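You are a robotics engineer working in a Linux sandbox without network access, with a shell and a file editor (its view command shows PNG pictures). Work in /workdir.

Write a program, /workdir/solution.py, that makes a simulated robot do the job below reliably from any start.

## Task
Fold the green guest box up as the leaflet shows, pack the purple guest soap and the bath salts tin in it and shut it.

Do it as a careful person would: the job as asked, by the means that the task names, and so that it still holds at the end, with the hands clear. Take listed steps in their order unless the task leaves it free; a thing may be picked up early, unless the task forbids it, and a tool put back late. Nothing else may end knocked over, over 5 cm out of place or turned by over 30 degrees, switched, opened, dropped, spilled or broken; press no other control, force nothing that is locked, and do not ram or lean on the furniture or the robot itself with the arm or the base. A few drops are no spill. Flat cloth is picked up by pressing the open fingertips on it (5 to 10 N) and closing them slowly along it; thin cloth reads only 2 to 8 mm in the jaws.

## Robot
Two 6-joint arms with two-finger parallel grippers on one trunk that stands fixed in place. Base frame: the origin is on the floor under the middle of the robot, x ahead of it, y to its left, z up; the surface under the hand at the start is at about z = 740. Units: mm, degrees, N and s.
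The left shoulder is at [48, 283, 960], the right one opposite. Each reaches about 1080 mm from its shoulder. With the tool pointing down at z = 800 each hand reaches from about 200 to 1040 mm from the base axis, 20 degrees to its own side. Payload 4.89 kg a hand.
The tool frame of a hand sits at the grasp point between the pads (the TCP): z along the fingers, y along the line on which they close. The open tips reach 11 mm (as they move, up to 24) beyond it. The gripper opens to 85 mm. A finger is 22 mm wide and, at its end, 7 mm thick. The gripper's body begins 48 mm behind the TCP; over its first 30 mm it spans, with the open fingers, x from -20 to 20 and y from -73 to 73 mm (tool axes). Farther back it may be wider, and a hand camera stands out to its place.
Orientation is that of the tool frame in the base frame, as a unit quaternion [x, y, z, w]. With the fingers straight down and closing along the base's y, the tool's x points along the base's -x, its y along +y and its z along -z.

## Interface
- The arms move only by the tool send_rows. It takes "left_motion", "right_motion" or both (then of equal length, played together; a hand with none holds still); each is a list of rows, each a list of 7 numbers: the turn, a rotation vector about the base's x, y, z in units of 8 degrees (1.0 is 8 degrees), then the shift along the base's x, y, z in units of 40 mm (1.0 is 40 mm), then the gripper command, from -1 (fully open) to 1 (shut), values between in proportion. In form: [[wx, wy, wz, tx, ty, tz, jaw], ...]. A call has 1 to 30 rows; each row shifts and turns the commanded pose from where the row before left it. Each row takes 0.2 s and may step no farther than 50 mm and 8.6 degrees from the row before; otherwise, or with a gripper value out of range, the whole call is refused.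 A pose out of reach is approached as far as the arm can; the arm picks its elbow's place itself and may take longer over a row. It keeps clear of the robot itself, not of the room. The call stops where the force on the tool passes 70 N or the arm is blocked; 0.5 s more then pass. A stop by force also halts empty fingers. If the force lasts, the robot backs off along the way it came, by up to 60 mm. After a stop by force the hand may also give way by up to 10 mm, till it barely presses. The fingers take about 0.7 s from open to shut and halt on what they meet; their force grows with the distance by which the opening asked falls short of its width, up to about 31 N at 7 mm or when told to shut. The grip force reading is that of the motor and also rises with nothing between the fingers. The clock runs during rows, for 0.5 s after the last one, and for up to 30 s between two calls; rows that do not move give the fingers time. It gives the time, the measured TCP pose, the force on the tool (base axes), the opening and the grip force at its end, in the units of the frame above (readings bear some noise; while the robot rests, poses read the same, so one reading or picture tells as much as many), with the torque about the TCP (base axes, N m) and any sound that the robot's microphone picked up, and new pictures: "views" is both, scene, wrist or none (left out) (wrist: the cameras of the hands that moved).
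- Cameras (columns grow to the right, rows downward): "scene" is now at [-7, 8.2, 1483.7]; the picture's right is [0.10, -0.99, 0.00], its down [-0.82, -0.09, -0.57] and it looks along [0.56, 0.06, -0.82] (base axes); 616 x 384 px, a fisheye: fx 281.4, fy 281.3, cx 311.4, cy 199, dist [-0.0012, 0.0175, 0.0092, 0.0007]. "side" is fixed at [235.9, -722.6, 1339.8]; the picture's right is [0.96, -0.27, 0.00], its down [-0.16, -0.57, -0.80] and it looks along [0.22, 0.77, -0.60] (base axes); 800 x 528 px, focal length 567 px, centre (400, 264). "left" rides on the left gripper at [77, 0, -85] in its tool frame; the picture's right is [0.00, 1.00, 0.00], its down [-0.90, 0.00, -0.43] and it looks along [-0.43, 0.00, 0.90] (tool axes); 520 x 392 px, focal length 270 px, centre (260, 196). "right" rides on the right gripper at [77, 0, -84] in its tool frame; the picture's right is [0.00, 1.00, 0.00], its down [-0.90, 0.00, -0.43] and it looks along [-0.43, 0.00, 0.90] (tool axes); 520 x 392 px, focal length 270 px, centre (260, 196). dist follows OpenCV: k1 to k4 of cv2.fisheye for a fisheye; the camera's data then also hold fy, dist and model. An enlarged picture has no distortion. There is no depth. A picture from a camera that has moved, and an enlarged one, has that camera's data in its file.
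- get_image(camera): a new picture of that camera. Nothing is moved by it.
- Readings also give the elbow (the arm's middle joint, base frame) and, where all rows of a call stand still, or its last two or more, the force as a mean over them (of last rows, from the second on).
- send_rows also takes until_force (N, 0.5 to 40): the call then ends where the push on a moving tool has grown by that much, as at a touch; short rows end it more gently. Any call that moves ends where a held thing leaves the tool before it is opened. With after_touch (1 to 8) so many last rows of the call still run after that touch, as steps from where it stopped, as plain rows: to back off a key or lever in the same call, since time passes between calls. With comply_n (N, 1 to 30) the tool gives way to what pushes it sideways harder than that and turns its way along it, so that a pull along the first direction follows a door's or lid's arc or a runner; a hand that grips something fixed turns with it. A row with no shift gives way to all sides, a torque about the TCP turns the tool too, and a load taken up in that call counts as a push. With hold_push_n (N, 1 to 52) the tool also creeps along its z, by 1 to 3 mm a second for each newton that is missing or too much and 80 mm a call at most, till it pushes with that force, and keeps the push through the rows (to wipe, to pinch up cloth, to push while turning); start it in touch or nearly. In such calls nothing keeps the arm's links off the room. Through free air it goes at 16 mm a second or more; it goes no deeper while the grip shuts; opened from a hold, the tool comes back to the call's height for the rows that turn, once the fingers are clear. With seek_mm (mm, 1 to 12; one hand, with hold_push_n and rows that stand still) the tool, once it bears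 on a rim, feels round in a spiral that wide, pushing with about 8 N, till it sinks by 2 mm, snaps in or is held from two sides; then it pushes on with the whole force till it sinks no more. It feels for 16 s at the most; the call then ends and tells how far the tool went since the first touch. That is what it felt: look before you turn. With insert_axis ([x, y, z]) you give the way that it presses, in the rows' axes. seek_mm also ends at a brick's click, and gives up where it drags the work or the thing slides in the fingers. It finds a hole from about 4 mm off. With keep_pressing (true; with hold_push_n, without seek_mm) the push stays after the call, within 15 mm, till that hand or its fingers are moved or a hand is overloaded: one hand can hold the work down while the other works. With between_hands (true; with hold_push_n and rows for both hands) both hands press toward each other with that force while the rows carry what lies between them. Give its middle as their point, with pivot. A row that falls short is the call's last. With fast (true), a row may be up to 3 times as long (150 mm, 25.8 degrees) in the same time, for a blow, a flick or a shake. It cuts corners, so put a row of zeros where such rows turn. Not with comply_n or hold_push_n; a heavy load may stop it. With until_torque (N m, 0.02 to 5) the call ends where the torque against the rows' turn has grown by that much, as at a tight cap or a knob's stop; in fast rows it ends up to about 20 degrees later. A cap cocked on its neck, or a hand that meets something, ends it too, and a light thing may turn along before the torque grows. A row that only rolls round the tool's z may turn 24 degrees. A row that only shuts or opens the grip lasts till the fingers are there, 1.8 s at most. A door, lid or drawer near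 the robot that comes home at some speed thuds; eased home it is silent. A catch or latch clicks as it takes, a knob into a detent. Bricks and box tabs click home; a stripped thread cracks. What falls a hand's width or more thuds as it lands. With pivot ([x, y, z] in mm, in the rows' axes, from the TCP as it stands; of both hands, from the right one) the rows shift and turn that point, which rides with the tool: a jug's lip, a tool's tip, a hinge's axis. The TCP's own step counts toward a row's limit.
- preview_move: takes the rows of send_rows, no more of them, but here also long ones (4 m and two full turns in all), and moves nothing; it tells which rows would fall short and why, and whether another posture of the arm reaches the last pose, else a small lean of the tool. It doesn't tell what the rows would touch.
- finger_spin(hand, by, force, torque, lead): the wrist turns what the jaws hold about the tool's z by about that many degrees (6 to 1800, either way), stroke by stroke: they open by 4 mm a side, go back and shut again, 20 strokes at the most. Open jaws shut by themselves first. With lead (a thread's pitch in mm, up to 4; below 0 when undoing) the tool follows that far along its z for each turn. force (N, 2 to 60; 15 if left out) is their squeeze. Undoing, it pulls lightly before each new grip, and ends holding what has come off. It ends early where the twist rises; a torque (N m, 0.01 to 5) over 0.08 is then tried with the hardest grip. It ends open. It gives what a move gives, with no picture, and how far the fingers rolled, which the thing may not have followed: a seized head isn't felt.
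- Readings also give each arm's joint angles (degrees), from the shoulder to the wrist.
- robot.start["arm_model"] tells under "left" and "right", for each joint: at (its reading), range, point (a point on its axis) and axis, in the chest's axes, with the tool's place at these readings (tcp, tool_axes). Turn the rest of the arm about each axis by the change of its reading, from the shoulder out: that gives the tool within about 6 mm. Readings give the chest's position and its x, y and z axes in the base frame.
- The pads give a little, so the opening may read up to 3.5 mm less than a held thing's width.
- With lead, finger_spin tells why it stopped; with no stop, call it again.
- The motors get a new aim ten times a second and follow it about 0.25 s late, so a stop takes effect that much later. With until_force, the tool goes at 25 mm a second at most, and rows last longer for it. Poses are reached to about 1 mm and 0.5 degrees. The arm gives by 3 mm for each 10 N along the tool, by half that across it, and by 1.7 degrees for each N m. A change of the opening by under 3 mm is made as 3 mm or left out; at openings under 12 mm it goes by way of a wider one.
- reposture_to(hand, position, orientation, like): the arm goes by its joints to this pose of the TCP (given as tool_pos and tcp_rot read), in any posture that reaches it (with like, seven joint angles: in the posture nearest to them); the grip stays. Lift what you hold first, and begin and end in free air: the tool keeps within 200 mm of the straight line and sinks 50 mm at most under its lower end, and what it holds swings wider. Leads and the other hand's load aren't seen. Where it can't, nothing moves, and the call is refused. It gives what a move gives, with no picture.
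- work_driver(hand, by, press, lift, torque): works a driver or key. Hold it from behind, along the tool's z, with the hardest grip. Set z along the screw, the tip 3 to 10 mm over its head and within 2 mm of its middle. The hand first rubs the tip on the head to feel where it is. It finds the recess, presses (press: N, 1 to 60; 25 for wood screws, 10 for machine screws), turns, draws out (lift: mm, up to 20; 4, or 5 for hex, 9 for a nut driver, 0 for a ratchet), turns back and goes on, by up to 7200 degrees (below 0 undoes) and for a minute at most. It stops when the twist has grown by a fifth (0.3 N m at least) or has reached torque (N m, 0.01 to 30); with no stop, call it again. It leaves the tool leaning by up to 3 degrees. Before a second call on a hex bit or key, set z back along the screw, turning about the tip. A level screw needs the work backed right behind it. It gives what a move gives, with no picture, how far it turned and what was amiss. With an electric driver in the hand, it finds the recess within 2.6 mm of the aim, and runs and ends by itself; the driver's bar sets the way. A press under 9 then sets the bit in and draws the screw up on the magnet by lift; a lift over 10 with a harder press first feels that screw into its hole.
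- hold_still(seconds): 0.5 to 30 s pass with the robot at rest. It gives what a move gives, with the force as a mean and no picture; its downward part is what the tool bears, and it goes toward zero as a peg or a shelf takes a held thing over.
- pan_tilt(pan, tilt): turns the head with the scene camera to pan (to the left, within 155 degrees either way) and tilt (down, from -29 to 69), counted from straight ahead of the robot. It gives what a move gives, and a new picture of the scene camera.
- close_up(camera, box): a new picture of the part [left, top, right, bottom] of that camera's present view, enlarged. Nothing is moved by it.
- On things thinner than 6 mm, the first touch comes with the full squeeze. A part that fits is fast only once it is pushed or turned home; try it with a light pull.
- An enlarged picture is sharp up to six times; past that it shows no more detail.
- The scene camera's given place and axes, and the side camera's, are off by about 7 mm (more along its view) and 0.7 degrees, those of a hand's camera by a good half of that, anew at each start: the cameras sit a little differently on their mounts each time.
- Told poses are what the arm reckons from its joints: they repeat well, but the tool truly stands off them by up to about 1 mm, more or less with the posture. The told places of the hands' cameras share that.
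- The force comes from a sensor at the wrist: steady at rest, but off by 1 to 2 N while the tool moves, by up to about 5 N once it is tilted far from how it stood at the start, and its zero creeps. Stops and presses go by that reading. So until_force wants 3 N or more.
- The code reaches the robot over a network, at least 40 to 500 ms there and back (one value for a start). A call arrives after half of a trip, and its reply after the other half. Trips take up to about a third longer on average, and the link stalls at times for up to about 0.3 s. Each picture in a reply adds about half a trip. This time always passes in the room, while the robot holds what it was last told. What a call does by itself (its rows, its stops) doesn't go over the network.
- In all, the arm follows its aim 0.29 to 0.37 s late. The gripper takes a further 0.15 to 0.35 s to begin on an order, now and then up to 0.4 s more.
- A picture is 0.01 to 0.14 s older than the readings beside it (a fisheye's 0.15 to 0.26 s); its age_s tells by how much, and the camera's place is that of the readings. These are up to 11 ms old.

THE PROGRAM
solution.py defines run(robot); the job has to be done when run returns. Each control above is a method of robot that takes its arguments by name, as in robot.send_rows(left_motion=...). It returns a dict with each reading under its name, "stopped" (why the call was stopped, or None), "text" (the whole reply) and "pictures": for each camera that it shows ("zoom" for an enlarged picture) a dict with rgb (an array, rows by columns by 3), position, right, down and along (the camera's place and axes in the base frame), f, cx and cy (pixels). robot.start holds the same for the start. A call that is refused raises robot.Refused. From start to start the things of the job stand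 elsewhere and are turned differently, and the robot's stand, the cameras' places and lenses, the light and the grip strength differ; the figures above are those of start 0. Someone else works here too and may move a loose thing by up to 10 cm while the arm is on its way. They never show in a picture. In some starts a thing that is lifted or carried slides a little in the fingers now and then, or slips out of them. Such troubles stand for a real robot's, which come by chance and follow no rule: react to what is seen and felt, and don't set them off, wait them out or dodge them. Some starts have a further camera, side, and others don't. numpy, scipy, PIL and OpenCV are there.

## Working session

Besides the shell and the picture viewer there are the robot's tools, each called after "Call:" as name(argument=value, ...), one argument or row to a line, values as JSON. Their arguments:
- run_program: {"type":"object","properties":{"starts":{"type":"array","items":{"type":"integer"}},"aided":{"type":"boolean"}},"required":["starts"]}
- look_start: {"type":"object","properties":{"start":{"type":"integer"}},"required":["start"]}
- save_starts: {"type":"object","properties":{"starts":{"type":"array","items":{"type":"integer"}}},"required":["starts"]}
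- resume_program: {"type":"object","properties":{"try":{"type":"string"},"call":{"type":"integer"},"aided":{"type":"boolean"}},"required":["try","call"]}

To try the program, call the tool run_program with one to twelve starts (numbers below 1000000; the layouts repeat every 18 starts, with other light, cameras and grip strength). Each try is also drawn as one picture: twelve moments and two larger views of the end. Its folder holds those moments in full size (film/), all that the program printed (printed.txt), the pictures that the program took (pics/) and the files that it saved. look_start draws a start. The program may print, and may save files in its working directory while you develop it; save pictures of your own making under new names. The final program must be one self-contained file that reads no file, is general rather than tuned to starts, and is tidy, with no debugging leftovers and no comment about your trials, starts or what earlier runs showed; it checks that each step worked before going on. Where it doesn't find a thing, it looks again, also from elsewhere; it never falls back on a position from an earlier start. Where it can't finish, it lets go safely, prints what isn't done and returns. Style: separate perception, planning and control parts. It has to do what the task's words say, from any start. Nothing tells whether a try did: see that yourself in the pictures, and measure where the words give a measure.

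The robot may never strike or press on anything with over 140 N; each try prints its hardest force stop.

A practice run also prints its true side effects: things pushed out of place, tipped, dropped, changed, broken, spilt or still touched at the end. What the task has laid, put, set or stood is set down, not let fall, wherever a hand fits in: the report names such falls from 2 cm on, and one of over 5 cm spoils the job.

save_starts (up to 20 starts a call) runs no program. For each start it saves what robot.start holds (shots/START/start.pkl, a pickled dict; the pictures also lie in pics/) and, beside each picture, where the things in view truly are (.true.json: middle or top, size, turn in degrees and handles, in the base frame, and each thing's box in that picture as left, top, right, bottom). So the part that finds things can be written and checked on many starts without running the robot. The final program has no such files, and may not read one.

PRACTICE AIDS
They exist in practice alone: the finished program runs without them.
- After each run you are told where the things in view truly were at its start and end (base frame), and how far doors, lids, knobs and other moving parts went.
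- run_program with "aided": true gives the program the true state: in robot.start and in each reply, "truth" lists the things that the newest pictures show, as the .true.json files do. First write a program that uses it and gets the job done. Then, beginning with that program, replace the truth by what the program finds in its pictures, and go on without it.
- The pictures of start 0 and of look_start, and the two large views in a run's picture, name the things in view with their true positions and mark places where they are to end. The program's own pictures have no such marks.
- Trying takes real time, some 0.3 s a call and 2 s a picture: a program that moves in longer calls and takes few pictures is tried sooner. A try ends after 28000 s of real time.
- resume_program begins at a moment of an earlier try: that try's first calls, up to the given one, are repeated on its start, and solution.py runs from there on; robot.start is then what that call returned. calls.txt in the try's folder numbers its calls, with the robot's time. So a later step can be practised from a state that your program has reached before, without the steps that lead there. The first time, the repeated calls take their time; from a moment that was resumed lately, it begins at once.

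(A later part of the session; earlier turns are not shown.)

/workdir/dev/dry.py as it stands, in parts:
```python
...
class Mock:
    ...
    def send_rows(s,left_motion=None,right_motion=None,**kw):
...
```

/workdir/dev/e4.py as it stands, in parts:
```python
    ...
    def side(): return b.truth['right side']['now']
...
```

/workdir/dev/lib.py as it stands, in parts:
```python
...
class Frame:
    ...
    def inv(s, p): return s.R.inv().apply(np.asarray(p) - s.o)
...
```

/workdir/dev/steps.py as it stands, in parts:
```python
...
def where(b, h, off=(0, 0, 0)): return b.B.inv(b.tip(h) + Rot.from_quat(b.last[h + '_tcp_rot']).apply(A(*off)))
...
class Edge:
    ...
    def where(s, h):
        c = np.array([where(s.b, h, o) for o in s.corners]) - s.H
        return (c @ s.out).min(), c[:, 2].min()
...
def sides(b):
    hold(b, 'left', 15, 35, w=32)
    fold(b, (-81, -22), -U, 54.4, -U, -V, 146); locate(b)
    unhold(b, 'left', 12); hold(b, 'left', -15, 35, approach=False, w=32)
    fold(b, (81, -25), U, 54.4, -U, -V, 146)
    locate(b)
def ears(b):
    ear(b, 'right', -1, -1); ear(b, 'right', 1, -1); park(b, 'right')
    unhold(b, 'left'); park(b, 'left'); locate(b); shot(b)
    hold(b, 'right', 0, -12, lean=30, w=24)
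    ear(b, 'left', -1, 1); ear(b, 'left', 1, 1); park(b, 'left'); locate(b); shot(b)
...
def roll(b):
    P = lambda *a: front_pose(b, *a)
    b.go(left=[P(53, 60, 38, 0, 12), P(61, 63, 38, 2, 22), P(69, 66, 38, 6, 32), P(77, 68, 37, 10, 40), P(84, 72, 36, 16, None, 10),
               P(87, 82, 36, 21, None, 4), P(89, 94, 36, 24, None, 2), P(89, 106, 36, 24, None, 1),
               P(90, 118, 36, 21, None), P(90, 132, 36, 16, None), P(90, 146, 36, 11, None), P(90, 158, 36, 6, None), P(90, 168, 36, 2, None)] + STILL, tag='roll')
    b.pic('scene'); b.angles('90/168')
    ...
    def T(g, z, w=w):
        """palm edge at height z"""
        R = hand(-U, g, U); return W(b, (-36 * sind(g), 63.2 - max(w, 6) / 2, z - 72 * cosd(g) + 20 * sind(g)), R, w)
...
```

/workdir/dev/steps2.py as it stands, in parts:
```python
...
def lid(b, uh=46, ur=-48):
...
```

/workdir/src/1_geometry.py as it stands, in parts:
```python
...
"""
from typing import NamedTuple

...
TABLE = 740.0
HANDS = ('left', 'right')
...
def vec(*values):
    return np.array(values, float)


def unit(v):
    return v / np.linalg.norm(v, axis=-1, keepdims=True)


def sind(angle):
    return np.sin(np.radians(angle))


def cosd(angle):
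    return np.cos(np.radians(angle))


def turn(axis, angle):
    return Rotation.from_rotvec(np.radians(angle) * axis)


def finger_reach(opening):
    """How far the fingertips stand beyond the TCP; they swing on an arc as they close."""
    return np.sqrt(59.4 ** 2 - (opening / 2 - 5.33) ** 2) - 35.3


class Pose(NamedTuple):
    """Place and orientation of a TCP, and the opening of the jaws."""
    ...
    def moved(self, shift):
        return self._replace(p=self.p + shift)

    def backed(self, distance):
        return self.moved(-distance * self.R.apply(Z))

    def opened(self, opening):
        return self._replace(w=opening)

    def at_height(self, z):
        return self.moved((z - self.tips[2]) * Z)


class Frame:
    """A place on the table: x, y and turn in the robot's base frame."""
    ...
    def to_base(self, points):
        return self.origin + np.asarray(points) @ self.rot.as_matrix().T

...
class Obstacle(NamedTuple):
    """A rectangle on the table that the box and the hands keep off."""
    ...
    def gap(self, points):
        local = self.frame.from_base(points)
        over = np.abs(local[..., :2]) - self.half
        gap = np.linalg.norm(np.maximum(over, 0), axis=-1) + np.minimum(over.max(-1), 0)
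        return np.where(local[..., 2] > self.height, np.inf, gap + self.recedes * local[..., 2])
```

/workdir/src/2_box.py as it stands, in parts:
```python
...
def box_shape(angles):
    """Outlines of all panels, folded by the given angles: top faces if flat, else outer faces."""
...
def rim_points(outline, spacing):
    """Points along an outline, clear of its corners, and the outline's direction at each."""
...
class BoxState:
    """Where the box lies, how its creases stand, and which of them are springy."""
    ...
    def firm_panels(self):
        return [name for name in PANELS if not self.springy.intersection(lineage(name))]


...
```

View /workdir/dev/a.png

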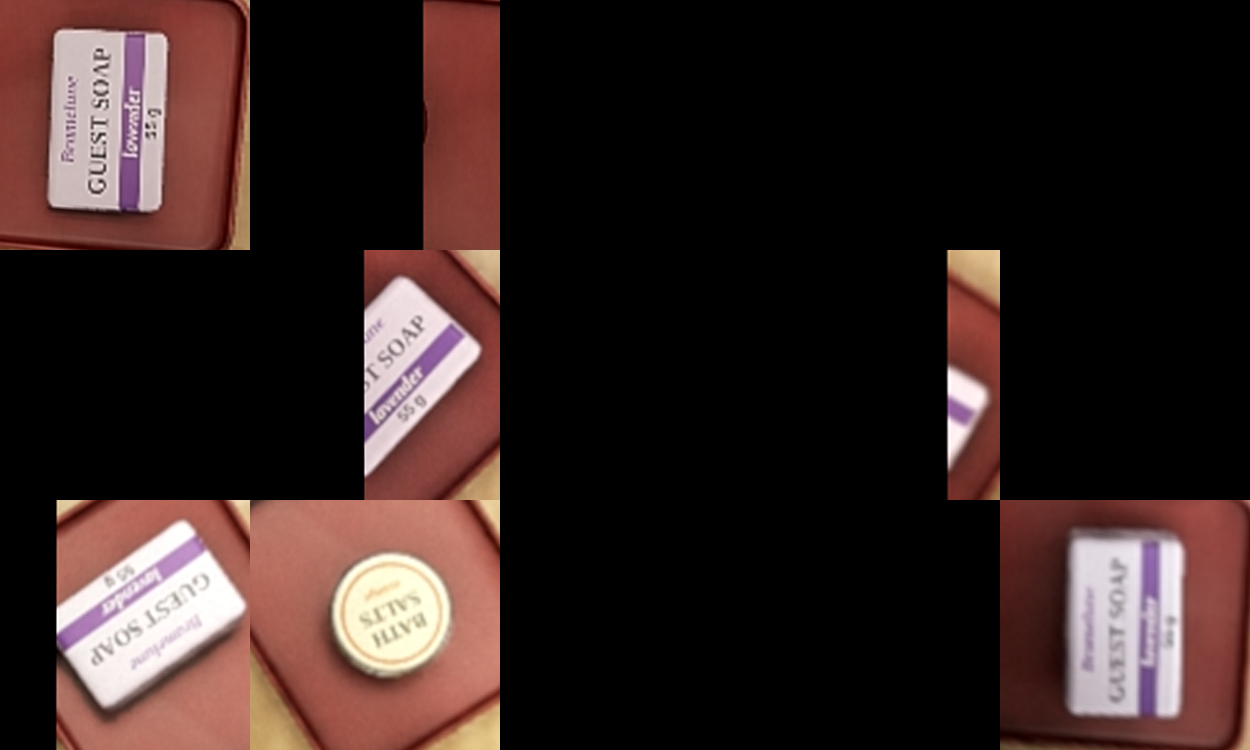

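```bash
cd /workdir; cat > src/3_perception.py <<'EOF'
# ======================================================================================
# Perception
# ======================================================================================

class View:
    """A picture with its camera. mount is the camera's true shift and tilt, in its own axes."""

    def __init__(self, picture, mount=None):
        self.picture = picture
        self.rgb = np.asarray(picture['rgb'], np.float32)
        self.set_mount(np.zeros(6) if mount is None else mount)
        r, g, b = cv2.split(cv2.GaussianBlur(self.rgb, (0, 0), .7))
        green = (g - r > .08 * (g + r) + 3) & (g > b)
        ground = (r - g > .02 * r) & (r - b > .14 * r) & (r > 55)
        self.kind = green.astype(np.float32) - ground

    def set_mount(self, mount):
        told = np.column_stack([self.picture[key] for key in ('right', 'down', 'along')])
        self.position = self.picture['position'] + told @ mount[:3]
        self.axes = told @ Rotation.from_rotvec(np.radians(mount[3:])).as_matrix()

    def project(self, points):
        """Array indices (column, row) of points of the base frame."""
        camera = self.picture
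        x, y, z = np.moveaxis((points - self.position) @ self.axes, -1, 0)
        if camera.get('model') == 'fisheye':
            r = np.hypot(x, y) + 1e-9
            angle = np.arctan2(r, z)
            scale = angle / r * (1 + sum(k * angle ** (2 * i + 2) for i, k in enumerate(camera['dist'])))
        else:
            scale = 1 / np.maximum(z, 5)
        return np.stack([camera['cx'] - .5 + camera['f'] * x * scale,
                         camera['cy'] - .5 + camera.get('fy', camera['f']) * y * scale], -1)

    def pixel_size(self, points):
        return np.linalg.norm(points - self.position, axis=-1) / self.picture['f']

    def from_above(self, layer, centre, radius, step, z=0):
        """A layer laid out on a level plane: rows run along x, columns along y."""
        ticks = np.arange(-radius, radius + step / 2, step)
        x, y = np.meshgrid(centre[0] + ticks, centre[1] + ticks, indexing='ij')
        points = np.stack([x, y, np.full_like(x, TABLE + z)], -1)
        return sample(layer, self.project(points)), points

    def silhouette(self, frame, angles):
        return fill(self.kind.shape, [self.project(frame.to_base(p)) for p in box_shape(angles).values()])


def sample(layer, pixels):
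    pixels = np.asarray(pixels, np.float32)
    return cv2.remap(layer, pixels[..., 0], pixels[..., 1], cv2.INTER_LINEAR)


def fill(size, polygons):
    mask = np.zeros(size, np.float32)
    for polygon in polygons:
        cv2.fillPoly(mask, [np.round(np.clip(polygon, -2e4, 2e4) * 16).astype(np.int32)], 1, shift=4)
    return mask


def largest_blob(mask):
    labels, count = ndimage.label(mask)
    return labels == 1 + np.argmax(np.bincount(labels.ravel())[1:]) if count else mask.astype(bool)


def rough_frame(view, box, radius, turns, step=4):
    """Slides and turns the box's shadow over the picture; None if it fits nowhere."""
    half = 320
    kind, points = view.from_above(view.kind, box.frame.origin, radius + half, step)
    size = (2 * half // step + 1,) * 2
    best, place = .45, None
    for yaw in box.frame.place[2] + np.asarray(turns):
        frame = Frame(*box.frame.place[:2], yaw)
        rays = [frame.to_base(p) - view.position for p in box_shape(box.angles).values()]
        cast = [view.position + r * (TABLE - view.position[2]) / r[:, 2:] for r in rays]
        mask = fill(size, [(c - frame.origin + half)[:, 1::-1] / step for c in cast])
        scores = cv2.matchTemplate(kind, 2 * mask - cv2.dilate(mask, np.ones((13, 13))), cv2.TM_CCORR)
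        row, column = np.unravel_index(scores.argmax(), scores.shape)
        if scores.max() / mask.sum() > best:
            best = scores.max() / mask.sum()
            place = (*points[row + half // step, column + half // step, :2], yaw)
    return place and Frame(*place)


class EdgeMatches:
    """Points on the firm panels' rims, each with the green-to-table edge found within reach."""

    def __init__(self, view, box, frame, reach):
        shape = box_shape(box.angles)
        points, directions = map(np.vstack, zip(*[rim_points(shape[name], 5) for name in box.firm_panels()]))
        pixels = view.project(frame.to_base(points))
        normals = unit(view.project(frame.to_base(points + directions)) - pixels) @ [[0, 1], [-1, 0]]
        covered = sample(view.silhouette(frame, box.angles),
                         pixels[:, None] + vec(-5, -3, 3, 5)[:, None] * normals[:, None]) @ vec(1, 1, -1, -1)
        normals = normals * np.sign(covered)[:, None]
        sizes = view.pixel_size(frame.to_base(points))

        span = np.arange(-24, 24.1, .5)
        lines = pixels[:, None] + span[:, None] * normals[:, None]
        kind = sample(view.kind, lines)
        greenness = sample(view.rgb[..., 1] - view.rgb[..., 0], lines)
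        fall = -ndimage.gaussian_filter1d(greenness, 1.6, axis=1, order=1)
        near = np.abs(span) <= np.minimum(reach / sizes, 19)[:, None] + 1
        crossing = (np.roll(kind, 6, axis=1) > .6) & (np.roll(kind, -7, axis=1) < -.6)
        peaks = near & crossing & (fall >= np.roll(fall, 1, axis=1)) & (fall > np.roll(fall, -1, axis=1))
        index = np.where(peaks, np.abs(span), 99).argmin(1).clip(1, len(span) - 2)
        before, peak, after = (fall[np.arange(len(index)), index + k] for k in (-1, 0, 1))
        offsets = span[index] + .25 * (before - after) / np.minimum(before - 2 * peak + after, -1e-6)

        on_rim = np.abs(covered) > 1.7
        keep = on_rim & peaks.any(1)
        self.view = view
        self.in_sight = np.count_nonzero(on_rim & (kind[:, 42] != 0) & (kind[:, 55] != 0))
        self.points, self.normals, self.sizes = points[keep], normals[keep], sizes[keep]
        self.found = (pixels + offsets[:, None] * normals)[keep]

    def misses(self, frame):
        return ((self.view.project(frame.to_base(self.points)) - self.found) * self.normals).sum(1) * self.sizes


def fit_frame(views, box, start, mount=None):
    """Fits the box's place to its edges in the views, and with a mount given, that too.

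    Returns the frame and the mount, or None where the edges do not settle the place.
    """
    first = np.r_[start.place, [] if mount is None else mount]
    leeway = vec(12, 12, 5, 3, 3, 3, .4, .4, .4)[:len(first)]
    centre = np.r_[start.place, np.zeros(6)][:len(first)]

    def residuals(values):
        if mount is not None:
            for view in views:
                view.set_mount(values[3:])
        frame = Frame(*values[:3])
        return np.concatenate([m.misses(frame) for m in matches] + [(values - centre) / leeway])

    values = first
    for reach in (14, 8, 4, 2.5):
        matches = [EdgeMatches(view, box, Frame(*values[:3]), reach) for view in views]
        result = optimize.least_squares(residuals, values, loss='cauchy', f_scale=reach / 3, x_scale=leeway)
        values = result.x
    residuals(values)
    frame = Frame(*values[:3])
    for match in matches:
        if np.count_nonzero(np.abs(match.misses(frame)) < 1.5) < max(18, .55 * match.in_sight):
            return None
    slopes = result.jac[:, :3] / vec(1, 1, np.radians(100))
    if np.linalg.eigvalsh(slopes.T @ slopes)[0] < 1.5:
        return None
    return frame, values[3:]


def locate_box(view, box):
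    """The box's frame from one picture of a hand's camera, or None."""
    fitted = fit_frame([view], box, box.frame)
    if not fitted:
        rough = rough_frame(view, box, 132, range(-32, 33, 4))
        fitted = rough and fit_frame([view], box, rough)
    return fitted and fitted[0]


def crease_range(view, box, name, candidates=range(0, 121, 3)):
    """The lowest and the highest angle of a crease that agree with the box's silhouette."""
    candidates = np.array(candidates)
    scores = vec(*[(view.silhouette(box.frame, {**box.angles, name: a}) * view.kind).sum() for a in candidates])
    pixel = view.pixel_size(box.frame.to_base(box_shape(box.angles)[name].mean(0)))
    good = candidates[scores > scores.max() - 130 / pixel ** 2]
    return good.min(), good.max()


def find_tray(view):
    rgb, points = view.from_above(view.rgb, (450, 100), 440, 4, 6)
    r, g, b = cv2.split(rgb)
    red = (r > 1.55 * g) & (r > 50) & (g < 1.45 * b + 10) & (points[..., 0] > 170) & (points[..., 0] < 720)
    blob = largest_blob(ndimage.binary_opening(red, np.ones((2, 2))))
    if blob.sum() < 300:
        return None
    (x, y), size, yaw = cv2.minAreaRect(points[blob][:, :2].astype(np.float32))
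    return Obstacle(Frame(x, y, yaw), vec(*size) / 2 + 2, 30, 0)


def find_leaflet(view, blank):
    """Finds the leaflet's foot as the long line beyond the blank where wood turns to white."""
    step = 4
    rgb, points = view.from_above(view.rgb, (600, blank.origin[1]), 440, step)
    r, g, b = cv2.split(rgb)
    yellow = (r - b) / (r + g + b + 30)
    usable = ((r >= g - 2) & (r < 1.5 * g) & (r > 70)).astype(np.float32)
    fall = np.clip(np.roll(yellow, 2, 0) - np.roll(yellow, -2, 0), -.05, .08)
    fall *= np.roll(usable, 2, 0) * np.roll(usable, -2, 0)
    fall[(points[..., 0] < blank.origin[0] + 90) | (points[..., 0] > 800)] = 0
    middle = (len(fall) - 1) / 2
    best, foot = .012, None
    for yaw in range(-30, 31):
        warp = cv2.getRotationMatrix2D((middle, middle), -yaw, 1)
        scores = cv2.blur(cv2.warpAffine(fall, warp, fall.shape), (420 // step, 3))
        row, column = np.unravel_index(scores.argmax(), scores.shape)
        if scores.max() > best:
            column, row = cv2.invertAffineTransform(warp) @ (column, row, 1)
            best, foot = scores.max(), Frame(*points[0, 0, :2] + step * vec(row, column), yaw)
    return foot and Obstacle(Frame(*foot.to_base(97 * U)[:2], foot.place[2]), vec(97, 220), 270, .6)


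def outline_contrast(layer, outline, normals):
    """For each pixel as a centre: how much brighter than outside it is just inside the outline."""
    def shifted(by):
        return cv2.warpAffine(layer, np.float32([[1, 0, -by[1]], [0, 1, -by[0]]]), layer.shape)
    return np.array([shifted(p - 2 * n) - shifted(p + 1.5 * n) for p, n in zip(outline, normals)])


def find_item(view, item, centre, floor, radius=150):
    """Place and turn of the soap or the tin within radius of centre, lying at height floor."""
    rgb, points = view.from_above(view.rgb, centre, radius + 40, 1, floor + item.height)
    r, g, b = cv2.split(cv2.GaussianBlur(rgb, (0, 0), .8))
    if item is SOAP:
        purple = ndimage.binary_opening((b - g > .14 * b + 6) & (r - g > 6), np.ones((2, 2)))
        band = largest_blob(ndimage.binary_closing(purple, np.ones((5, 5))))
        if band.sum() < 200:
            return None
        spots = points[band][:, :2]
        along = np.linalg.svd(spots - spots.mean(0), full_matrices=False)[2][0]
        yaw = np.degrees(np.arctan2(along[1], along[0]))
        corners = turn(Z, yaw).apply(vec((1, -1, 0), (1, 1, 0), (-1, 1, 0), (-1, -1, 0))
                                     * (item.length / 2, item.width / 2, 0))
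        outline, directions = rim_points(corners, 11)
        layer, normals = b, np.cross(directions, Z)
        allowed = np.linalg.norm(points[..., :2] - spots.mean(0), axis=-1) < 18
    else:
        around = np.arange(0, 360, 15)
        normals = np.column_stack([cosd(around), sind(around)])
        layer, outline, yaw = np.minimum(r, g), (item.width / 2 - 1.3) * normals, 0
        allowed = np.linalg.norm(points[..., :2] - centre[:2], axis=-1) < radius
    contrast = outline_contrast(layer, outline, normals)
    whole = np.where(allowed, np.percentile(contrast, 20, axis=0), 0)
    if whole.max() < 12:
        return None
    scores = np.where(whole > .5 * whole.max(), contrast.mean(0), 0)
    top = largest_blob(scores > .9 * scores.max())
    return Frame(*points[top].mean(0)[:2], yaw)


EOF
cat > dev/tv.py <<'EOF'
import json,glob,pickle,time,numpy as np
for f in sorted(glob.glob('/workdir/src/[123]_*.py')): exec(open(f).read())
np.set_printoptions(precision=1,suppress=True,linewidth=200)
P=json.load(open('/workdir/dev/poses.json'))
for n in range(18):
    st=pickle.load(open(f'/workdir/shots/{n}/start.pkl','rb')); th={}
    for f in glob.glob(f'/workdir/shots/{n}/pics/*.true.json'):
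        for t in json.load(open(f))['things']: th[t['name']]=t
    t0=time.time(); v=View(st['pictures']['scene']); box=BoxState(Frame(420,-80,0))
    F=rough_frame(v,box,300,range(-180,180,4)); box.frame=F; t1=time.time()
    G=fit_frame([v],box,F); off=(G[0] if G else F).place-P[n]
    tr=find_tray(v); lf=find_leaflet(v,F); L=th['guest box leaflet']; T=th.get('red soap tray')
    s=f'{n} t{t1-t0:.1f} rough{F.place-P[n]} fine{off if G else None}'
    if T and tr: s+=f' tray{tr.frame.place[:2]-T["centre"][:2]-off[:2]} {(tr.frame.place[2]-T["yaw"]+45)%90-45:.0f} {tr.half*2}'
    if lf: s+=f' leaf{lf.frame.place-[*L["centre"][:2],L["yaw"]+90]-[*off[:2],0]}'
    w=View(st['pictures']['left'])
    for it,k in((SOAP,'purple guest soap'),(TIN,'bath salts tin')):
        if k in th:
            c=np.array(th[k]['centre']); px=w.project(c); vis=30<px[0]<490 and 30<px[1]<360; f=find_item(w,it,c+[30,-20,0],5)
            if f or vis: s+=f' {it.name}'+(f'{f.place[:2]-c[:2]}'+(f'{(f.place[2]-th[k]["yaw"]+90)%180-90:.0f}' if it is SOAP else '') if f else 'MISSED')
    print(s)
EOF
python3 dev/tv.py
```

```text
0 t0.5 rough[ 4.7 15.2  1.3] fineNone tray[-0.6 -6.6] 1 [118.3 210.6] leaf[0.2 0.6 0. ] soap[-7.2  2. ]1
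1 t0.5 rough[-3.7 13.5  0.9] fineNone leaf[ 0.7 -2.5 -1. ]
2 t0.5 rough[ 0.7  0.5 -2. ] fine[-1.7  0.3 -0.4] tray[ 2.4 -1.3] -0 [215.  120.8] leaf[ 1.3 -6.3 -1. ]
3 t0.5 rough[6.3 3.5 1.1] fine[5.3 4.  0. ] tray[ 0.4 -0.2] -0 [121.4 213.9] leaf[ 5.8 -4.7  0. ]
4 t0.4 rough[-3.5  2.4 -1. ] fine[-8.4  6.7  0.1] tray[ 3.5 -4.9] -0 [210.4 117.7] leaf[-0.4  0.6  0. ]
5 t0.5 rough[4.  2.4 1.4] fine[ 4.7 -0.7  0.4] tray[0.4 5.4] 0 [121.9 216. ] leaf[ 6. -3.  0.] soapMISSED tin[6.3 4.7]
6 t0.4 rough[-2.1  7.2  0.9] fineNone tray[ 5.6 -7.8] -0 [114.9 211.7] leaf[-3.7 -6.7 -1. ]
7 t0.5 rough[12.1  2.7 -1.3] fine[12.8  0.9  0.1] tray[0.2 1.2] -0 [126.7 221.8] leaf[8.  2.5 0. ] soapMISSED tin[3.6 0.8]
8 t0.5 rough[  8.2 -13.9   0.9] fineNone tray[ 1.3 10.2] -0 [219.1 122.6] leaf[14.1  1.7  0. ] soapMISSED tin[-2.5 -5.5]
9 t0.7 rough[-0.9  0.4 -0.1] fine[-0.4  1.1  0.7] tray[-3.2 -1.2] -1 [216.8 120. ] leaf[2.8 9.3 0. ]
10 t0.4 rough[ 11.  -11.6  -1.1] fineNone tray[-0.  10.3] 1 [220.2 121.5] leaf[10.  -4.6  0. ] soapMISSED tin[ 2.2 -2.4]
11 t0.5 rough[-17.5   4.9  -1.3] fineNone tray[-5. -4.] -1 [119.7 212.7] leaf[-6.9  2.3  0. ]
12 t0.8 rough[10.4 -1.4  0.5] fine[9.6 0.4 0.2] tray[-1.3 -1.7] -0 [216.6 118.8] leaf[ 3.2 -3.2  0. ]
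13 t0.4 rough[-13.3  -1.3  -1. ] fine[-12.3  -0.6  -1.1] tray[ 6.5 -1.3] -0 [215.9 120.5] leaf[ 0.3 -9.8 -2. ] soapMISSED tin[71. 72.]
14 t0.7 rough[ 4.6 -0.1  1.3] fine[3.9 0.4 0.6] tray[-2.3 -1.9] -0 [117.7 210.3] leaf[5.7 1.2 0. ] tin[0.5 1.5]
15 t0.4 rough[  3.9 -10.1  -0. ] fine[  3.4 -12.5  -0.3] tray[0.8 8.4] -1 [214.9 120.6] leaf[ 6.7 -3.5  0. ]
16 t0.5 rough[ 0.6  0.  -1.1] fine[-0.7 -0.4  0.6] tray[-0.9  4.6] 1 [127.3 221.3] leaf[ 7.1 -1.5  1. ]
17 t0.7 rough[-0.5 -5.  -1.8] fine[-1.4 -5.3 -0.2] tray[-2.  -2.5] -0 [115.3 211. ] leaf[ 1.8 -1.5  0. ]
```

```bash
cd /workdir
cat > /tmp/s.py <<'EOF'
import json,glob,pickle,time,numpy as np
for f in sorted(glob.glob('/workdir/src/[123]_*.py')): exec(open(f).read())
ims=[]
for n in (5,7,8,10,13):
    st=pickle.load(open(f'/workdir/shots/{n}/start.pkl','rb'))
    th={t['name']:t for t in json.load(open(f'/workdir/shots/{n}/pics/000_left.true.json'))['things']}
    w=View(st['pictures']['left']); c=np.array(th['purple guest soap']['centre'])
    rgb,points=w.from_above(w.rgb,c+[30,-20,0],140,1,23)
    r, g, b = cv2.split(cv2.GaussianBlur(rgb, (0, 0), .8))
    purple = ndimage.binary_opening((b - g > .14 * b + 6) & (r - g > 6), np.ones((2, 2)))
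    band = largest_blob(ndimage.binary_closing(purple, np.ones((5, 5)))); print(band.sum())
    o=rgb.copy(); o[band]=(0,255,0); ims.append(np.vstack([rgb,o]))
cv2.imwrite('/workdir/dev/a.png',np.hstack(ims)[...,::-1])
EOF
python3 /tmp/s.py
```

```text
160
180
187
164
214[ WARN:0@1.727] global loadsave.cpp:1063 imwrite_ Unsupported depth image for selected encoder is fallbacked to CV_8U.
```

View /workdir/dev/a.png

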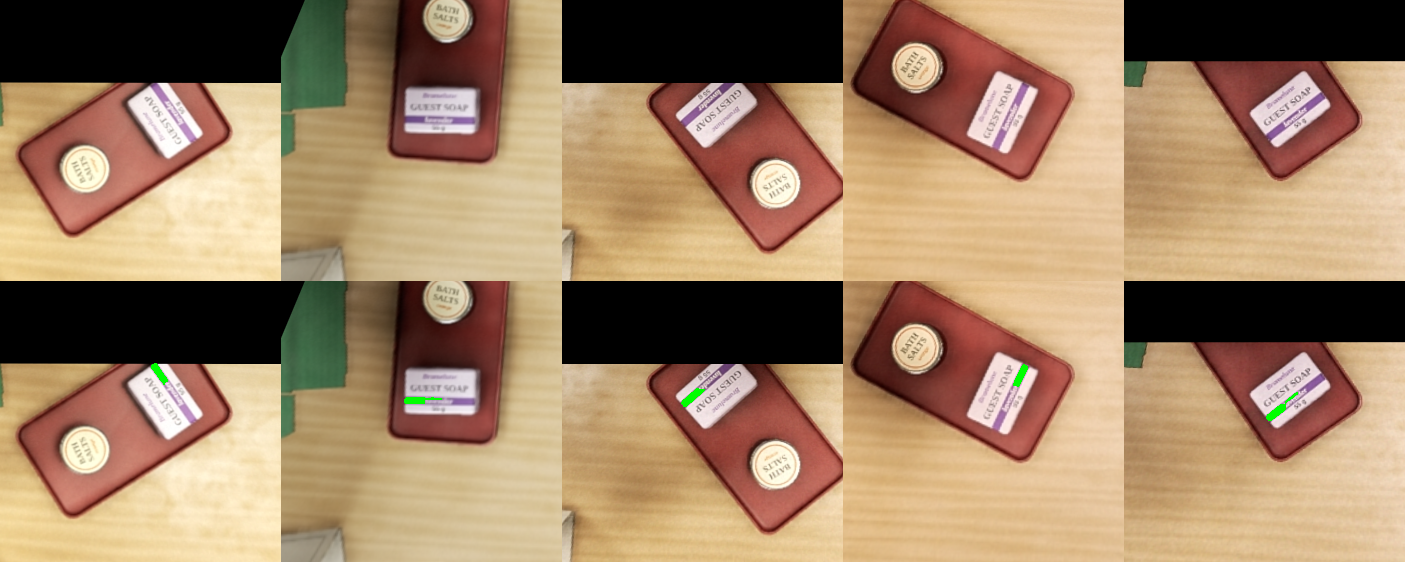

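```bash
cd /workdir; python3 - <<'EOF'
s=open('src/3_perception.py').read()
a=s.index("def outline_contrast")
s=s[:a]+'''def outline_fit(layer, allowed, outline, normals):
    """Where an outline is brighter inside than outside all round: its score and a mask of the spot."""
    def shifted(by):
        return cv2.warpAffine(layer, np.float32([[1, 0, -by[1]], [0, 1, -by[0]]]), layer.shape)
    contrast = np.array([shifted(p - 2 * n) - shifted(p + 1.5 * n) for p, n in zip(outline, normals)])
    whole = np.where(allowed, np.percentile(contrast, 20, axis=0), 0)
    if whole.max() < 12:
        return 0, None
    scores = np.where(whole > .5 * whole.max(), contrast.mean(0), 0)
    return scores.max(), largest_blob(scores > .9 * scores.max())


def find_soap(view, centre, floor, radius):
    """Finds the purple band, then the pale label round it."""
    rgb, points = view.from_above(view.rgb, centre, radius + 40, 1, floor + SOAP.height)
    r, g, b = cv2.split(cv2.GaussianBlur(rgb, (0, 0), .8))
    purple = ndimage.binary_opening((b - g > .13 * b + 5) & (r - g > 6), np.ones((3, 3)))
    spots = points[purple & largest_blob(ndimage.binary_dilation(purple, iterations=19))][:, :2]
    if len(spots) < 130:
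        return None
    along = np.linalg.svd(spots - spots.mean(0), full_matrices=False)[2][0]
    rgb, points = view.from_above(view.rgb, spots.mean(0), 70, 1, floor + SOAP.height)
    blue = cv2.GaussianBlur(rgb[..., 2], (0, 0), .8)
    allowed = np.linalg.norm(points[..., :2] - spots.mean(0), axis=-1) < 26
    corners = vec((1, -1, 0), (1, 1, 0), (-1, 1, 0), (-1, -1, 0)) * (SOAP.length / 2, SOAP.width / 2, 0)
    best, place = 0, None
    for yaw in np.degrees(np.arctan2(along[1], along[0])) + np.arange(-9, 9.1, 1.5):
        outline, directions = rim_points(turn(Z, yaw).apply(corners), 8)
        score, spot = outline_fit(blue, allowed, outline, np.cross(directions, Z))
        if score > best:
            best, place = score, Frame(*points[spot].mean(0)[:2], yaw)
    return place


def find_tin(view, centre, floor, radius):
    """Finds the cream disc within its dark rim."""
    rgb, points = view.from_above(view.rgb, centre, radius + 30, 1, floor + TIN.height)
    r, g, b = cv2.split(cv2.GaussianBlur(rgb, (0, 0), .8))
    cream = ((r > g - 8) & (g > .7 * r) & (g > b + 5) & (g > 70)).astype(np.float32)
    allowed = (cv2.blur(cream, (29, 29)) > .7) & (cv2.erode(r, np.ones((45, 45))) > 0)
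    allowed &= np.linalg.norm(points[..., :2] - centre[:2], axis=-1) < radius
    around = np.arange(0, 360, 15)
    normals = np.column_stack([cosd(around), sind(around)])
    score, spot = outline_fit(np.minimum(r, g), allowed, (TIN.width / 2 - 1.3) * normals, normals)
    return Frame(*points[spot].mean(0)[:2], 0) if score else None


def find_item(view, item, centre, floor, radius=170):
    """Place and turn of the soap or the tin near centre, if it lies at height floor; else None."""
    return (find_soap if item is SOAP else find_tin)(view, centre, floor, radius)


'''
s=s.replace("Frame(*foot.to_base(97 * U)[:2]","Frame(*foot.to_base(93 * U)[:2]")
open('src/3_perception.py','w').write(s)
EOF
python3 dev/tv.py | grep -o "^[0-9]* \|soap.*\|tin.*" | tr '\n' ' '
cat > src/4_planning.py <<'EOF'
# ======================================================================================
# Planning: paths in the box's frame, and where on the table the box has to lie for them
# ======================================================================================

OWN_SIDE = {'left': V, 'right': -V}
SHOULDER = {'left': vec(60, 420, 960), 'right': vec(60, -420, 960)}
CLEAR = 100


def pointing(camera, lean=0, toward=V):
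    """Fingers down, the hand's camera on the side camera, the hand leaning toward a side."""
    upright = Rotation.from_matrix(np.column_stack([camera, np.cross(-Z, camera), -Z]))
    return turn(np.cross(Z, toward), lean) * upright


def tips_at(point, R, opening=0):
    return Pose(np.asarray(point, float) - R.apply(Z) * finger_reach(opening), R, opening)


def parked(hand):
    """A pose beside the box, out of the other hand's way."""
    return tips_at((-20, 210 if hand == 'left' else -300, 150), pointing(OWN_SIDE[hand]))


def overviews(hand):
    """Poses from which a hand's camera sees the blank from three sides."""
    views = [tips_at((0, -60, 190), pointing(-V)), tips_at((10, -50, 210), pointing(-U)),
             tips_at((0, -20, 190), pointing(V))]
    return views if hand == 'right' else views[::-1]


def pressing(hand, u, v, lean=30, opening=32):
    """The slightly open fingers set on flat card by their lower edges."""
    R = pointing(OWN_SIDE[hand], lean, OWN_SIDE[hand])
    return tips_at(vec(u, v, CARD) - 11 * R.apply(U), R, opening)


class EdgeFold:
    """Folds a flat panel by its free edge, with the narrow faces of two slightly open fingers.

    One finger lifts the edge by friction as the hand rolls; the other, still at the table, then
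    gets under it. The crease springs back by about half, so the panel is folded on to `over`.
    """
    OPENING = 24
    CORNERS = vec(*[(x, y, 0) for x in (-11, 11) for y in (-17.2, 17.2)])

    def __init__(self, hand, hinge, out, length, camera, side, over, rest, dwell=1):
        self.hand, self.hinge, self.out, self.length = hand, vec(*hinge, 0), out, length
        self.camera, self.side, self.over, self.rest, self.dwell = camera, side, over, rest, dwell

    def pose(self, x, z, roll=12, yaw=-5):
        """The fingers' nearest corner x from the crease, their lowest z over the table."""
        R = (turn(np.cross(self.side, self.out), yaw) * turn(np.cross(self.out, Z), 1)
             * pointing(self.camera, roll, self.side))
        corners = R.apply(self.CORNERS)
        point = self.hinge + (x - (corners @ self.out).min()) * self.out + (z - corners[:, 2].min()) * Z
        return tips_at(point, R, self.OPENING)

    def beside(self, gap, z):
        return self.pose(self.length + gap, z, -1, 4)

    def lowest(self, pose):
        return (pose.tips + pose.R.apply(self.CORNERS))[:, 2].min()

    def arc(self, angle, squeeze=0, overlap=12):
        along, normal = vec(cosd(angle), sind(angle)), vec(sind(angle), -cosd(angle))
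        if angle < 90:
            return self.pose(self.length * along[0] + .75 * normal[0] - squeeze,
                             max(1, self.length * along[1] + .75 - overlap))
        return self.pose(*(vec(0, .75) + (self.length - overlap) * along + .75 * normal))

    def handover(self, skim):
        steps = [(0, skim, 1, 4), (.1, .6, 4, 4), (.2, .8, 8, 4), (.4, 1, 12, 4), (.8, 1, 12, 0), (1.4, 1, 12, -5)]
        return ([self.pose(self.length - x, *rest) for x, *rest in steps]
                + [self.arc(angle, 1.2, 6.5) for angle in (11, 16, 21, 27, 33)])

    def overfold(self, dwell):
        angles = np.linspace(72, self.over, int(np.ceil((self.over - 72) / 15)) + 1)
        return ([self.arc(42, 2, 7), self.arc(52, 1.5, 9), self.arc(62, .5, 11)]
                + [self.arc(angle) for angle in angles] + [self.arc(self.over)] * dwell)

    def retreat(self):
        back = self.rest - 8
        path = [self.arc(angle) for angle in np.arange(self.over - 20, back, -20)] + [self.arc(back)]
        path.append(path[-1].moved(8 * self.out))
        return path + [path[-1].at_height(CLEAR)]

    def key_poses(self):
        return [self.beside(6, 0), self.pose(self.length, 1), self.arc(33), self.arc(64)]


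FOLDS = {
    'near side': EdgeFold('right', (-81, -22), -U, 54.4, -U, -V, over=146, rest=74),
    'far side': EdgeFold('right', (81, -25), U, 54.4, -U, -V, over=146, rest=74),
    'inner wall': EdgeFold('left', (0, 120.7), V, 51.6, V, -U, over=72, rest=32),
    # The wings have to rest past upright, or they land on the sides' top edges.
    'near wing': EdgeFold('right', (-77.4, -190), -U, 48.3, -U, -V, over=180, rest=94, dwell=5),
    'far wing': EdgeFold('right', (77.4, -190), U, 48.3, -U, -V, over=180, rest=94, dwell=5),
    # The flap is left springy: it presses on the front wall, and that keeps the lid shut.
    'flap': EdgeFold('right', (0, -233), -V, 46.3, -V, U, over=100, rest=51),
}
EARS = {'near back ear': (-1, -1), 'far back ear': (1, -1), 'near front ear': (-1, 1), 'far front ear': (1, 1)}


def ear_path(name):
    """One finger backs the side from within while the other sweeps the ear round and closes on it."""
    su, sv = EARS[name]
    inward, ahead, hinge = -su * U, sv * V, vec(81 * su, 59.6 * sv, 23)

    def at(angle):
        along = inward * sind(angle) + ahead * cosd(angle)
        normal = ahead * sind(angle) - inward * cosd(angle)
        contact = 40 * along + .75 * normal + 11 * ahead - 12 * inward * np.clip((105 - angle) / 30, 0, 1)
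        opening = contact @ inward + np.interp(angle, [105, 135], [30, .75])
        opening = max(16, opening) if angle < 150 else opening
        return tips_at(hinge + contact - inward * opening / 2, pointing(ahead), opening)

    sweep = [at(angle) for angle in (*range(0, 136, 15), 148, 158, 158, 158, 135, 105, 105)]
    return [sweep[0].moved(-20 * inward)] + sweep + [sweep[-1].moved(20 * Z), sweep[-1].at_height(CLEAR)]


def rolling(wall, inner, depth, lean=0, opening=0, slack=0):
    """One finger on the inner wall's outer face, depth from its crease; opening None backs the wall."""
    def along(angle):
        return cosd(angle) * V + sind(angle) * Z

    def normal(angle):
        return sind(angle) * V - cosd(angle) * Z

    foot = vec(0, 62, .75)
    crease = foot + 54 * along(wall) + 4.7 * along(wall + np.interp(inner, [0, 50, 140, 180], [0, 12, 14, 45]))
    angle = wall + inner
    across, up = cosd(lean) * V - sind(lean) * Z, sind(lean) * V + cosd(lean) * Z
    if angle < 90:
        edge = crease + 51.6 * along(angle) + .75 * normal(angle)
        tip = edge + 12 * across - min(20 if angle < 60 else 15, edge[2] - 2.5) * up
    else:
        bulges = [-y * across + s * up for y, s in ((0, 0), (5.2, 0), (12, 6))]
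        tip = crease + depth * along(angle) + .75 * normal(angle) - min(bulges, key=lambda q: q @ normal(angle))
    if opening is None:
        opening = max(0, (.75 + slack - (tip - foot) @ normal(wall)) / (across @ normal(wall)))
    return tips_at(tip + across * opening / 2, pointing(-U, lean), opening)


def front_raise():
    """Gets behind the inner wall and raises the front wall most of the way, which breaks its crease."""
    return [tips_at((0, 186, 20), pointing(-U)), tips_at((0, 184, 3), pointing(-U))] + [
        rolling(*step) for step in ((0, 24, 42), (4, 34, 42), (10, 43, 42), (17, 48, 42), (25, 52, 42),
                                    (35, 52, 40), (45, 52, 38), (54, 54, 38), (63, 56, 38))]


def front_roll():
    """From beside the sprung-back wall: raises it against the ears and rolls the inner wall over them."""
    return front_raise()[3:-2] + [rolling(*step) for step in (
        (53, 60, 38, 0, 12), (61, 63, 38, 2, 22), (69, 66, 38, 6, 32), (77, 68, 37, 10, 40),
        (84, 72, 36, 16, None, 10), (87, 82, 36, 21, None, 4), (89, 94, 36, 24, None, 2),
        (89, 106, 36, 24, None, 1), (90, 118, 36, 21, None), (90, 132, 36, 16, None),
        (90, 146, 36, 11, None), (90, 158, 36, 6, None), (90, 168, 36, 2, None))]


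def front_seat(tilt, palm, opening):
    """The rolled wall between the fingers, the hand tilted along it, the palm's edge at height palm."""
    point = (-36 * sind(tilt), 63.2 - np.clip(opening, 6, 8.8) / 2, palm - 72 * cosd(tilt) + 20 * sind(tilt))
    return tips_at(point, pointing(-U, tilt, U), opening)


def drawing(sides, above):
    """Two fingers on the back ears' top edges; closing them draws the sides upright."""
    u = 81 + 46.3 * cosd(sides) - 51.5 * sind(sides)
    z = .75 + 46.3 * sind(sides) + 51.5 * cosd(sides)
    return tips_at((0, -62, z + above), pointing(-V, 8, -V), min(85, 2 * (u - 3.5)))


class LidPath:
    """Paths of the right hand that shut the lid. Angles: back wall, lid on it, flap on the lid."""
    HOLD = tips_at((48, 65, 53.7), pointing(V, 30, V), 32)
    TRACK = -50

    @staticmethod
    def along(angle):
        return vec(0, -cosd(angle), sind(angle))

    @staticmethod
    def face(angle):
        return vec(0, -sind(angle), -cosd(angle))

    def ridge(self, wall, lid):
        """The flap's crease."""
        return vec(self.TRACK, -62, .75) + WALL * self.along(wall) + LID * self.along(wall + lid)

    def rear_tip_at(self, point, lean, opening):
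        return tips_at(point + opening / 2 * vec(0, cosd(lean), sind(lean)), pointing(-U, lean, -V), opening)

    def pinching(self, wall, flap, opening):
        return tips_at(self.ridge(wall, 0) + 22 * self.along(wall + flap),
                       pointing(-U, 90 - wall - flap, -V), opening)

    def pushing(self, wall, lid, behind, lean, opening=85):
        """The rear finger on the lid, behind the ridge; the flap stays between the fingers."""
        angle = wall + lid
        return self.rear_tip_at(self.ridge(wall, lid) - behind * self.along(angle) + .75 * self.face(angle),
                                lean, opening)

    def tucking(self, wall, slope, flap, below=29, opening=57):
        """The rear finger on the lid, the front one on the flap, below the ridge."""
        angle = 180 - slope
        ridge = self.ridge(wall, angle - wall)
        front = ridge + below * self.along(angle + flap) + .75 * self.face(angle + flap)
        lean = slope - np.degrees(np.arcsin(((ridge - front) @ self.face(angle) + .75) / opening))
        return self.rear_tip_at(front - opening * vec(0, cosd(lean), sind(lean)), lean, opening)

    def swing(self, flap):
        """Holding the flap: up, to break the back wall's crease, and back to where it will rest."""
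        return [self.pinching(wall, flap - wall / 4, 0) for wall in (*range(5, 90, 6), *range(82, 27, -6))]

    def straddle(self, flap):
        return ([self.pinching(28, flap - 7, opening) for opening in (40, 85, 85, 85)]
                + [self.pushing(wall, 0, behind, lean)
                   for wall, behind, lean in ((19, -30, 32), (17, -12, 42), (17, 4, 50), (18, 14, 54))])

    def upright(self):
        return [self.pushing(*step) for step in (
            (26, 0, 14, 54), (34, 0, 15, 54), (42, 0, 17, 52), (52, 0, 20, 49), (62, 0, 23, 46),
            (72, 0, 26, 44), (82, 0, 29, 42), (88, 5, 32, 42), (91, 12, 33, 42), (91, 20, 34, 42))]

    def wings_in(self):
        return [self.pushing(91, lid, 34, lean) for lid, lean in ((28, 40), (36, 37), (43, 33))]

    def flap_in(self):
        """Pushing the flap tips the back wall a little, until the wings catch on the ears."""
        return [self.pushing(91, 43, 34, 32, opening) for opening in (74, 64)] + [self.tucking(*step) for step in (
            (90, 45, 46), (89, 44, 60), (87, 42, 74), (86, 40, 85), (85.5, 37, 95), (85.5, 33, 102),
            (85.5, 29, 105), (85.5, 25, 105, 28), (85.5, 21, 105, 26), (85.5, 17, 102, 22))]

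    def down(self):
        return ([self.pushing(86, 78, 52, -2, 68), self.pushing(86, 79, 52, 0, 78)]
                + [self.pushing(wall, lid, 51, 0) for wall, lid in ((86, 80), (86, 80), (88, 82), (89, 86), (90, 89), (90, 91.5))])

    def key_poses(self):
        return [self.pinching(0, 50, 36), self.pinching(40, 40, 0), self.straddle(50)[-1], self.upright()[4]]


LID_PATH = LidPath()


def key_poses(step):
    """The hand that does a step, and its outermost poses."""
    if step in EARS:
        path = ear_path(step)
        return 'right' if EARS[step][1] < 0 else 'left', [path[0], path[5], path[8]]
    if step == 'lid':
        return 'right', LID_PATH.key_poses()
    return FOLDS[step].hand, FOLDS[step].key_poses()


def hand_corners(pose):
    tips = [(x, y * (pose.w / 2 + 12), finger_reach(pose.w)) for x in (-11, 11) for y in (-1, 1)]
    body = [(x, y, -48) for x in (-20, 20) for y in (-66, 66)]
    return pose.p + pose.R.apply(tips + body + [(95, 0, -75)])


def elbow_room(hand, wrists, fingers):
    """How much nearer to its shoulder the wrist could come before the elbow is folded shut."""
    sign = 1 if hand == 'right' else -1
    arm = wrists - SHOULDER[hand]
    reach = np.maximum(np.hypot(arm[..., 0], arm[..., 1]), 135)
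    heading = np.arctan2(arm[..., 1], arm[..., 0]) - sign * np.arcsin(134 / reach)
    outward = fingers[..., 0] * np.cos(heading) + fingers[..., 1] * np.sin(heading)
    link = 100 * unit(np.stack([-fingers[..., 2], outward], -1))
    return np.hypot(np.maximum(np.sqrt(reach ** 2 - 134 ** 2) - link[..., 0], 0), arm[..., 2] - link[..., 1]) - 120


class Placer:
    """Finds places for the box where the hands reach and nothing else on the table is touched."""

    def __init__(self, obstacles, blank):
        self.obstacles = obstacles
        self.home = blank.place
        self.near_limit = blank.to_base(np.vstack(list(box_shape({}).values())))[:, 0].min() - 4

    def margins(self, places, angles, steps):
        """The least room to spare at each of the places (x, y, turn) for these steps."""
        rotations = Rotation.from_rotvec(np.radians(places[:, 2:]) * Z).as_matrix()
        origins = np.column_stack([places[:, :2], np.full(len(places), TABLE)])[:, None]

        def turned(points):
            return np.einsum('nij,mj->nmi', rotations, np.asarray(points))

        shape = box_shape(angles)
        points = [np.vstack([outline, rim_points(outline, 45)[0]]) for outline in shape.values()]
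        room = [(origins + turned(shape['base']))[..., 0] - self.near_limit]
        for step in steps:
            hand, poses = key_poses(step)
            points += [hand_corners(pose) for pose in poses]
            room.append(elbow_room(hand, origins + turned([pose.backed(242).p for pose in poses]),
                                   turned([pose.R.apply(Z) for pose in poses])))
            if step in FOLDS:
                room.append((origins + turned([poses[0].tips]))[..., 0] + 20 - self.near_limit)
        points = origins + turned(np.vstack(points))
        room += [obstacle.gap(points) for obstacle in self.obstacles]
        return np.hstack(room).min(1)

    def better_place(self, box, steps):
        """A place for the first step, and if there is one, for all; None if the box may stay."""
        here = box.frame.place
        if -14 < here[2] < 29 and self.margins(here[None], box.angles, steps[:1])[0] > 6:
            return None
        grid = np.meshgrid(self.home[0] + np.arange(-60, 101, 8), self.home[1] + np.arange(-100, 181, 20),
                           np.arange(-10, 27, 4))
        places = np.stack(grid, -1).reshape(-1, 3)
        places = places[places[:, 1] < 40]
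        first = self.margins(places, box.angles, steps[:1])
        good = first > min(12, first.max() - 2)
        places, first = places[good], first[good]
        later = self.margins(places, box.angles, steps)
        way = np.linalg.norm((places - here) * (1, 1, 2), axis=1)
        return Frame(*places[np.argmax(np.minimum(first, 18) + np.clip(later, 0, 18) - .06 * way)])


EOF
cat > src/5_control.py <<'EOF'
# ======================================================================================
# Control
# ======================================================================================

CAREFUL, BRISK, SLOW = (30, 7), (45, 8.5), (10, 2.5)


class Arms:
    """Plays paths of poses as rows, and keeps track of where each hand was last sent."""

    def __init__(self, robot):
        self.robot = robot
        self.reading = robot.start
        self.aim = {hand: self.measured(hand) for hand in HANDS}

    def measured(self, hand):
        reading = self.reading
        return Pose(vec(*reading[hand + '_tool_pos']), Rotation.from_quat(reading[hand + '_tcp_rot']),
                    float(np.clip(reading[hand + '_gripper_width'], 0, 85)))

    def force(self, hand):
        return vec(*self.reading[hand + '_contact_force'])

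    def rows(self, paths, pace):
        """Yields, row by row, each hand's row and the pose that it leads to."""
        last = dict(self.aim)
        for poses in zip(*paths.values()):
            legs = {hand: (pose.p - last[hand].p, (pose.R * last[hand].R.inv()).as_rotvec(degrees=True))
                    for hand, pose in zip(paths, poses)}
            count = int(np.ceil(max(max(np.linalg.norm(shift) / pace[0], np.linalg.norm(spin) / pace[1], .5)
                                    for shift, spin in legs.values()) - 1e-6))
            for _ in range(count):
                row = {}
                for (hand, (shift, spin)), pose in zip(legs.items(), poses):
                    R = Rotation.from_rotvec(spin / count, degrees=True) * last[hand].R
                    last[hand] = Pose(last[hand].p + shift / count, R, pose.w)
                    jaw = float(np.clip(1 - pose.w / 42.5, -1, 1))
                    row[hand] = ((spin / count / 8).tolist() + (shift / count / 40).tolist() + [jaw], last[hand])
                yield row

    def play(self, paths, pace=CAREFUL, carrying=False, **options):
        """Runs paths of the base frame; returns why they were stopped, or None.

        Card that springs off the fingers stops a call as a lost load does; unless the hand is
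        carrying something, the path then goes on.
        """
        rows = list(self.rows(paths, pace))
        while rows:
            batch = rows[:30]
            self.reading = self.robot.send_rows(
                **{hand + '_motion': [row[hand][0] for row in batch] for hand in paths}, **options)
            stopped = self.reading['stopped']
            if not stopped:
                self.aim.update({hand: batch[-1][hand][1] for hand in paths})
                rows = rows[30:]
                continue
            aims = self.aim
            self.aim = {hand: self.measured(hand).opened(aims[hand].w) for hand in HANDS}
            number = re.search(r'row (\d+)', stopped)
            done = min(int(number.group(1)), len(batch)) if number else len(batch)
            self.aim.update({hand: self.aim[hand].opened(batch[done - 1][hand][1].w) for hand in paths})
            if carrying or 'held thing left' not in stopped:
                return stopped
            rest = rows[max(min(done, len(rows) - 1), 0):]
            paths = {hand: [row[hand][1] if hand in row else aims[hand] for row in rest] for hand in HANDS}
            rows = list(self.rows(paths, pace))
        return None


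EOF
sed -i 's/^from typing import NamedTuple/import re\nfrom typing import NamedTuple/' src/1_geometry.py; grep -h "stopped" runs/*/log.txt | cut -d')' -f4- | cut -c1-150 | sort | uniq | head -20
```

```text
0  soap[-7.3  2.2]1 1  2  3  4  5  soap[7.8 4.7]-1 tin[6.3 4.7] 6  7  soap[ 0.1 -0.5]-0 tin[3.6 0.8] 8  soap[-1.6 -5.7]-0 tin[-2.5 -5.5] 9  10  soap[ 1.9 -1.2]1 tin[ 2.2 -2.4] 11  12  13  soap[-0.9  5.7]-0 14  tin[0.5 1.5] 15  16  17  
 5d w4.0 stopped in row 4 (left hand): the force on the tool passed its lim
 7d w28.4 stopped in row 3 (left hand): the held thing left the tool; the co
 w14.1 stopped in row 14 (left hand): the held thing left the tool; the c
 w16.7 stopped in row 14 (right hand): the held thing left the tool; the commanded pose is now the measured one
 w24.0 stopped in row 5 (right hand): the held thing left the tool; the commanded pose is now the measured one
 w26.4 stopped in row 1 (left hand): the held thing left the tool; the comman
 w31.7 stopped in row 1 (left hand): the held thing left the tool; the commanded pose is now the measured one
 w31.7 stopped in row 4 (left hand): the held thing left the tool; the commanded pose is now the measured one
 w35.2 stopped in row 1 (left hand): the held thing left the tool; the commanded pose is now the measured one
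 w35.2 stopped in row 5 (left hand): the held thing left the tool; the commanded pose is now the measured one
 w7.7 stopped in row 4 (left hand): the held thing left the tool; the co
 w85.1 stopped in row 4 (left hand): the held thing left the tool; the co
```

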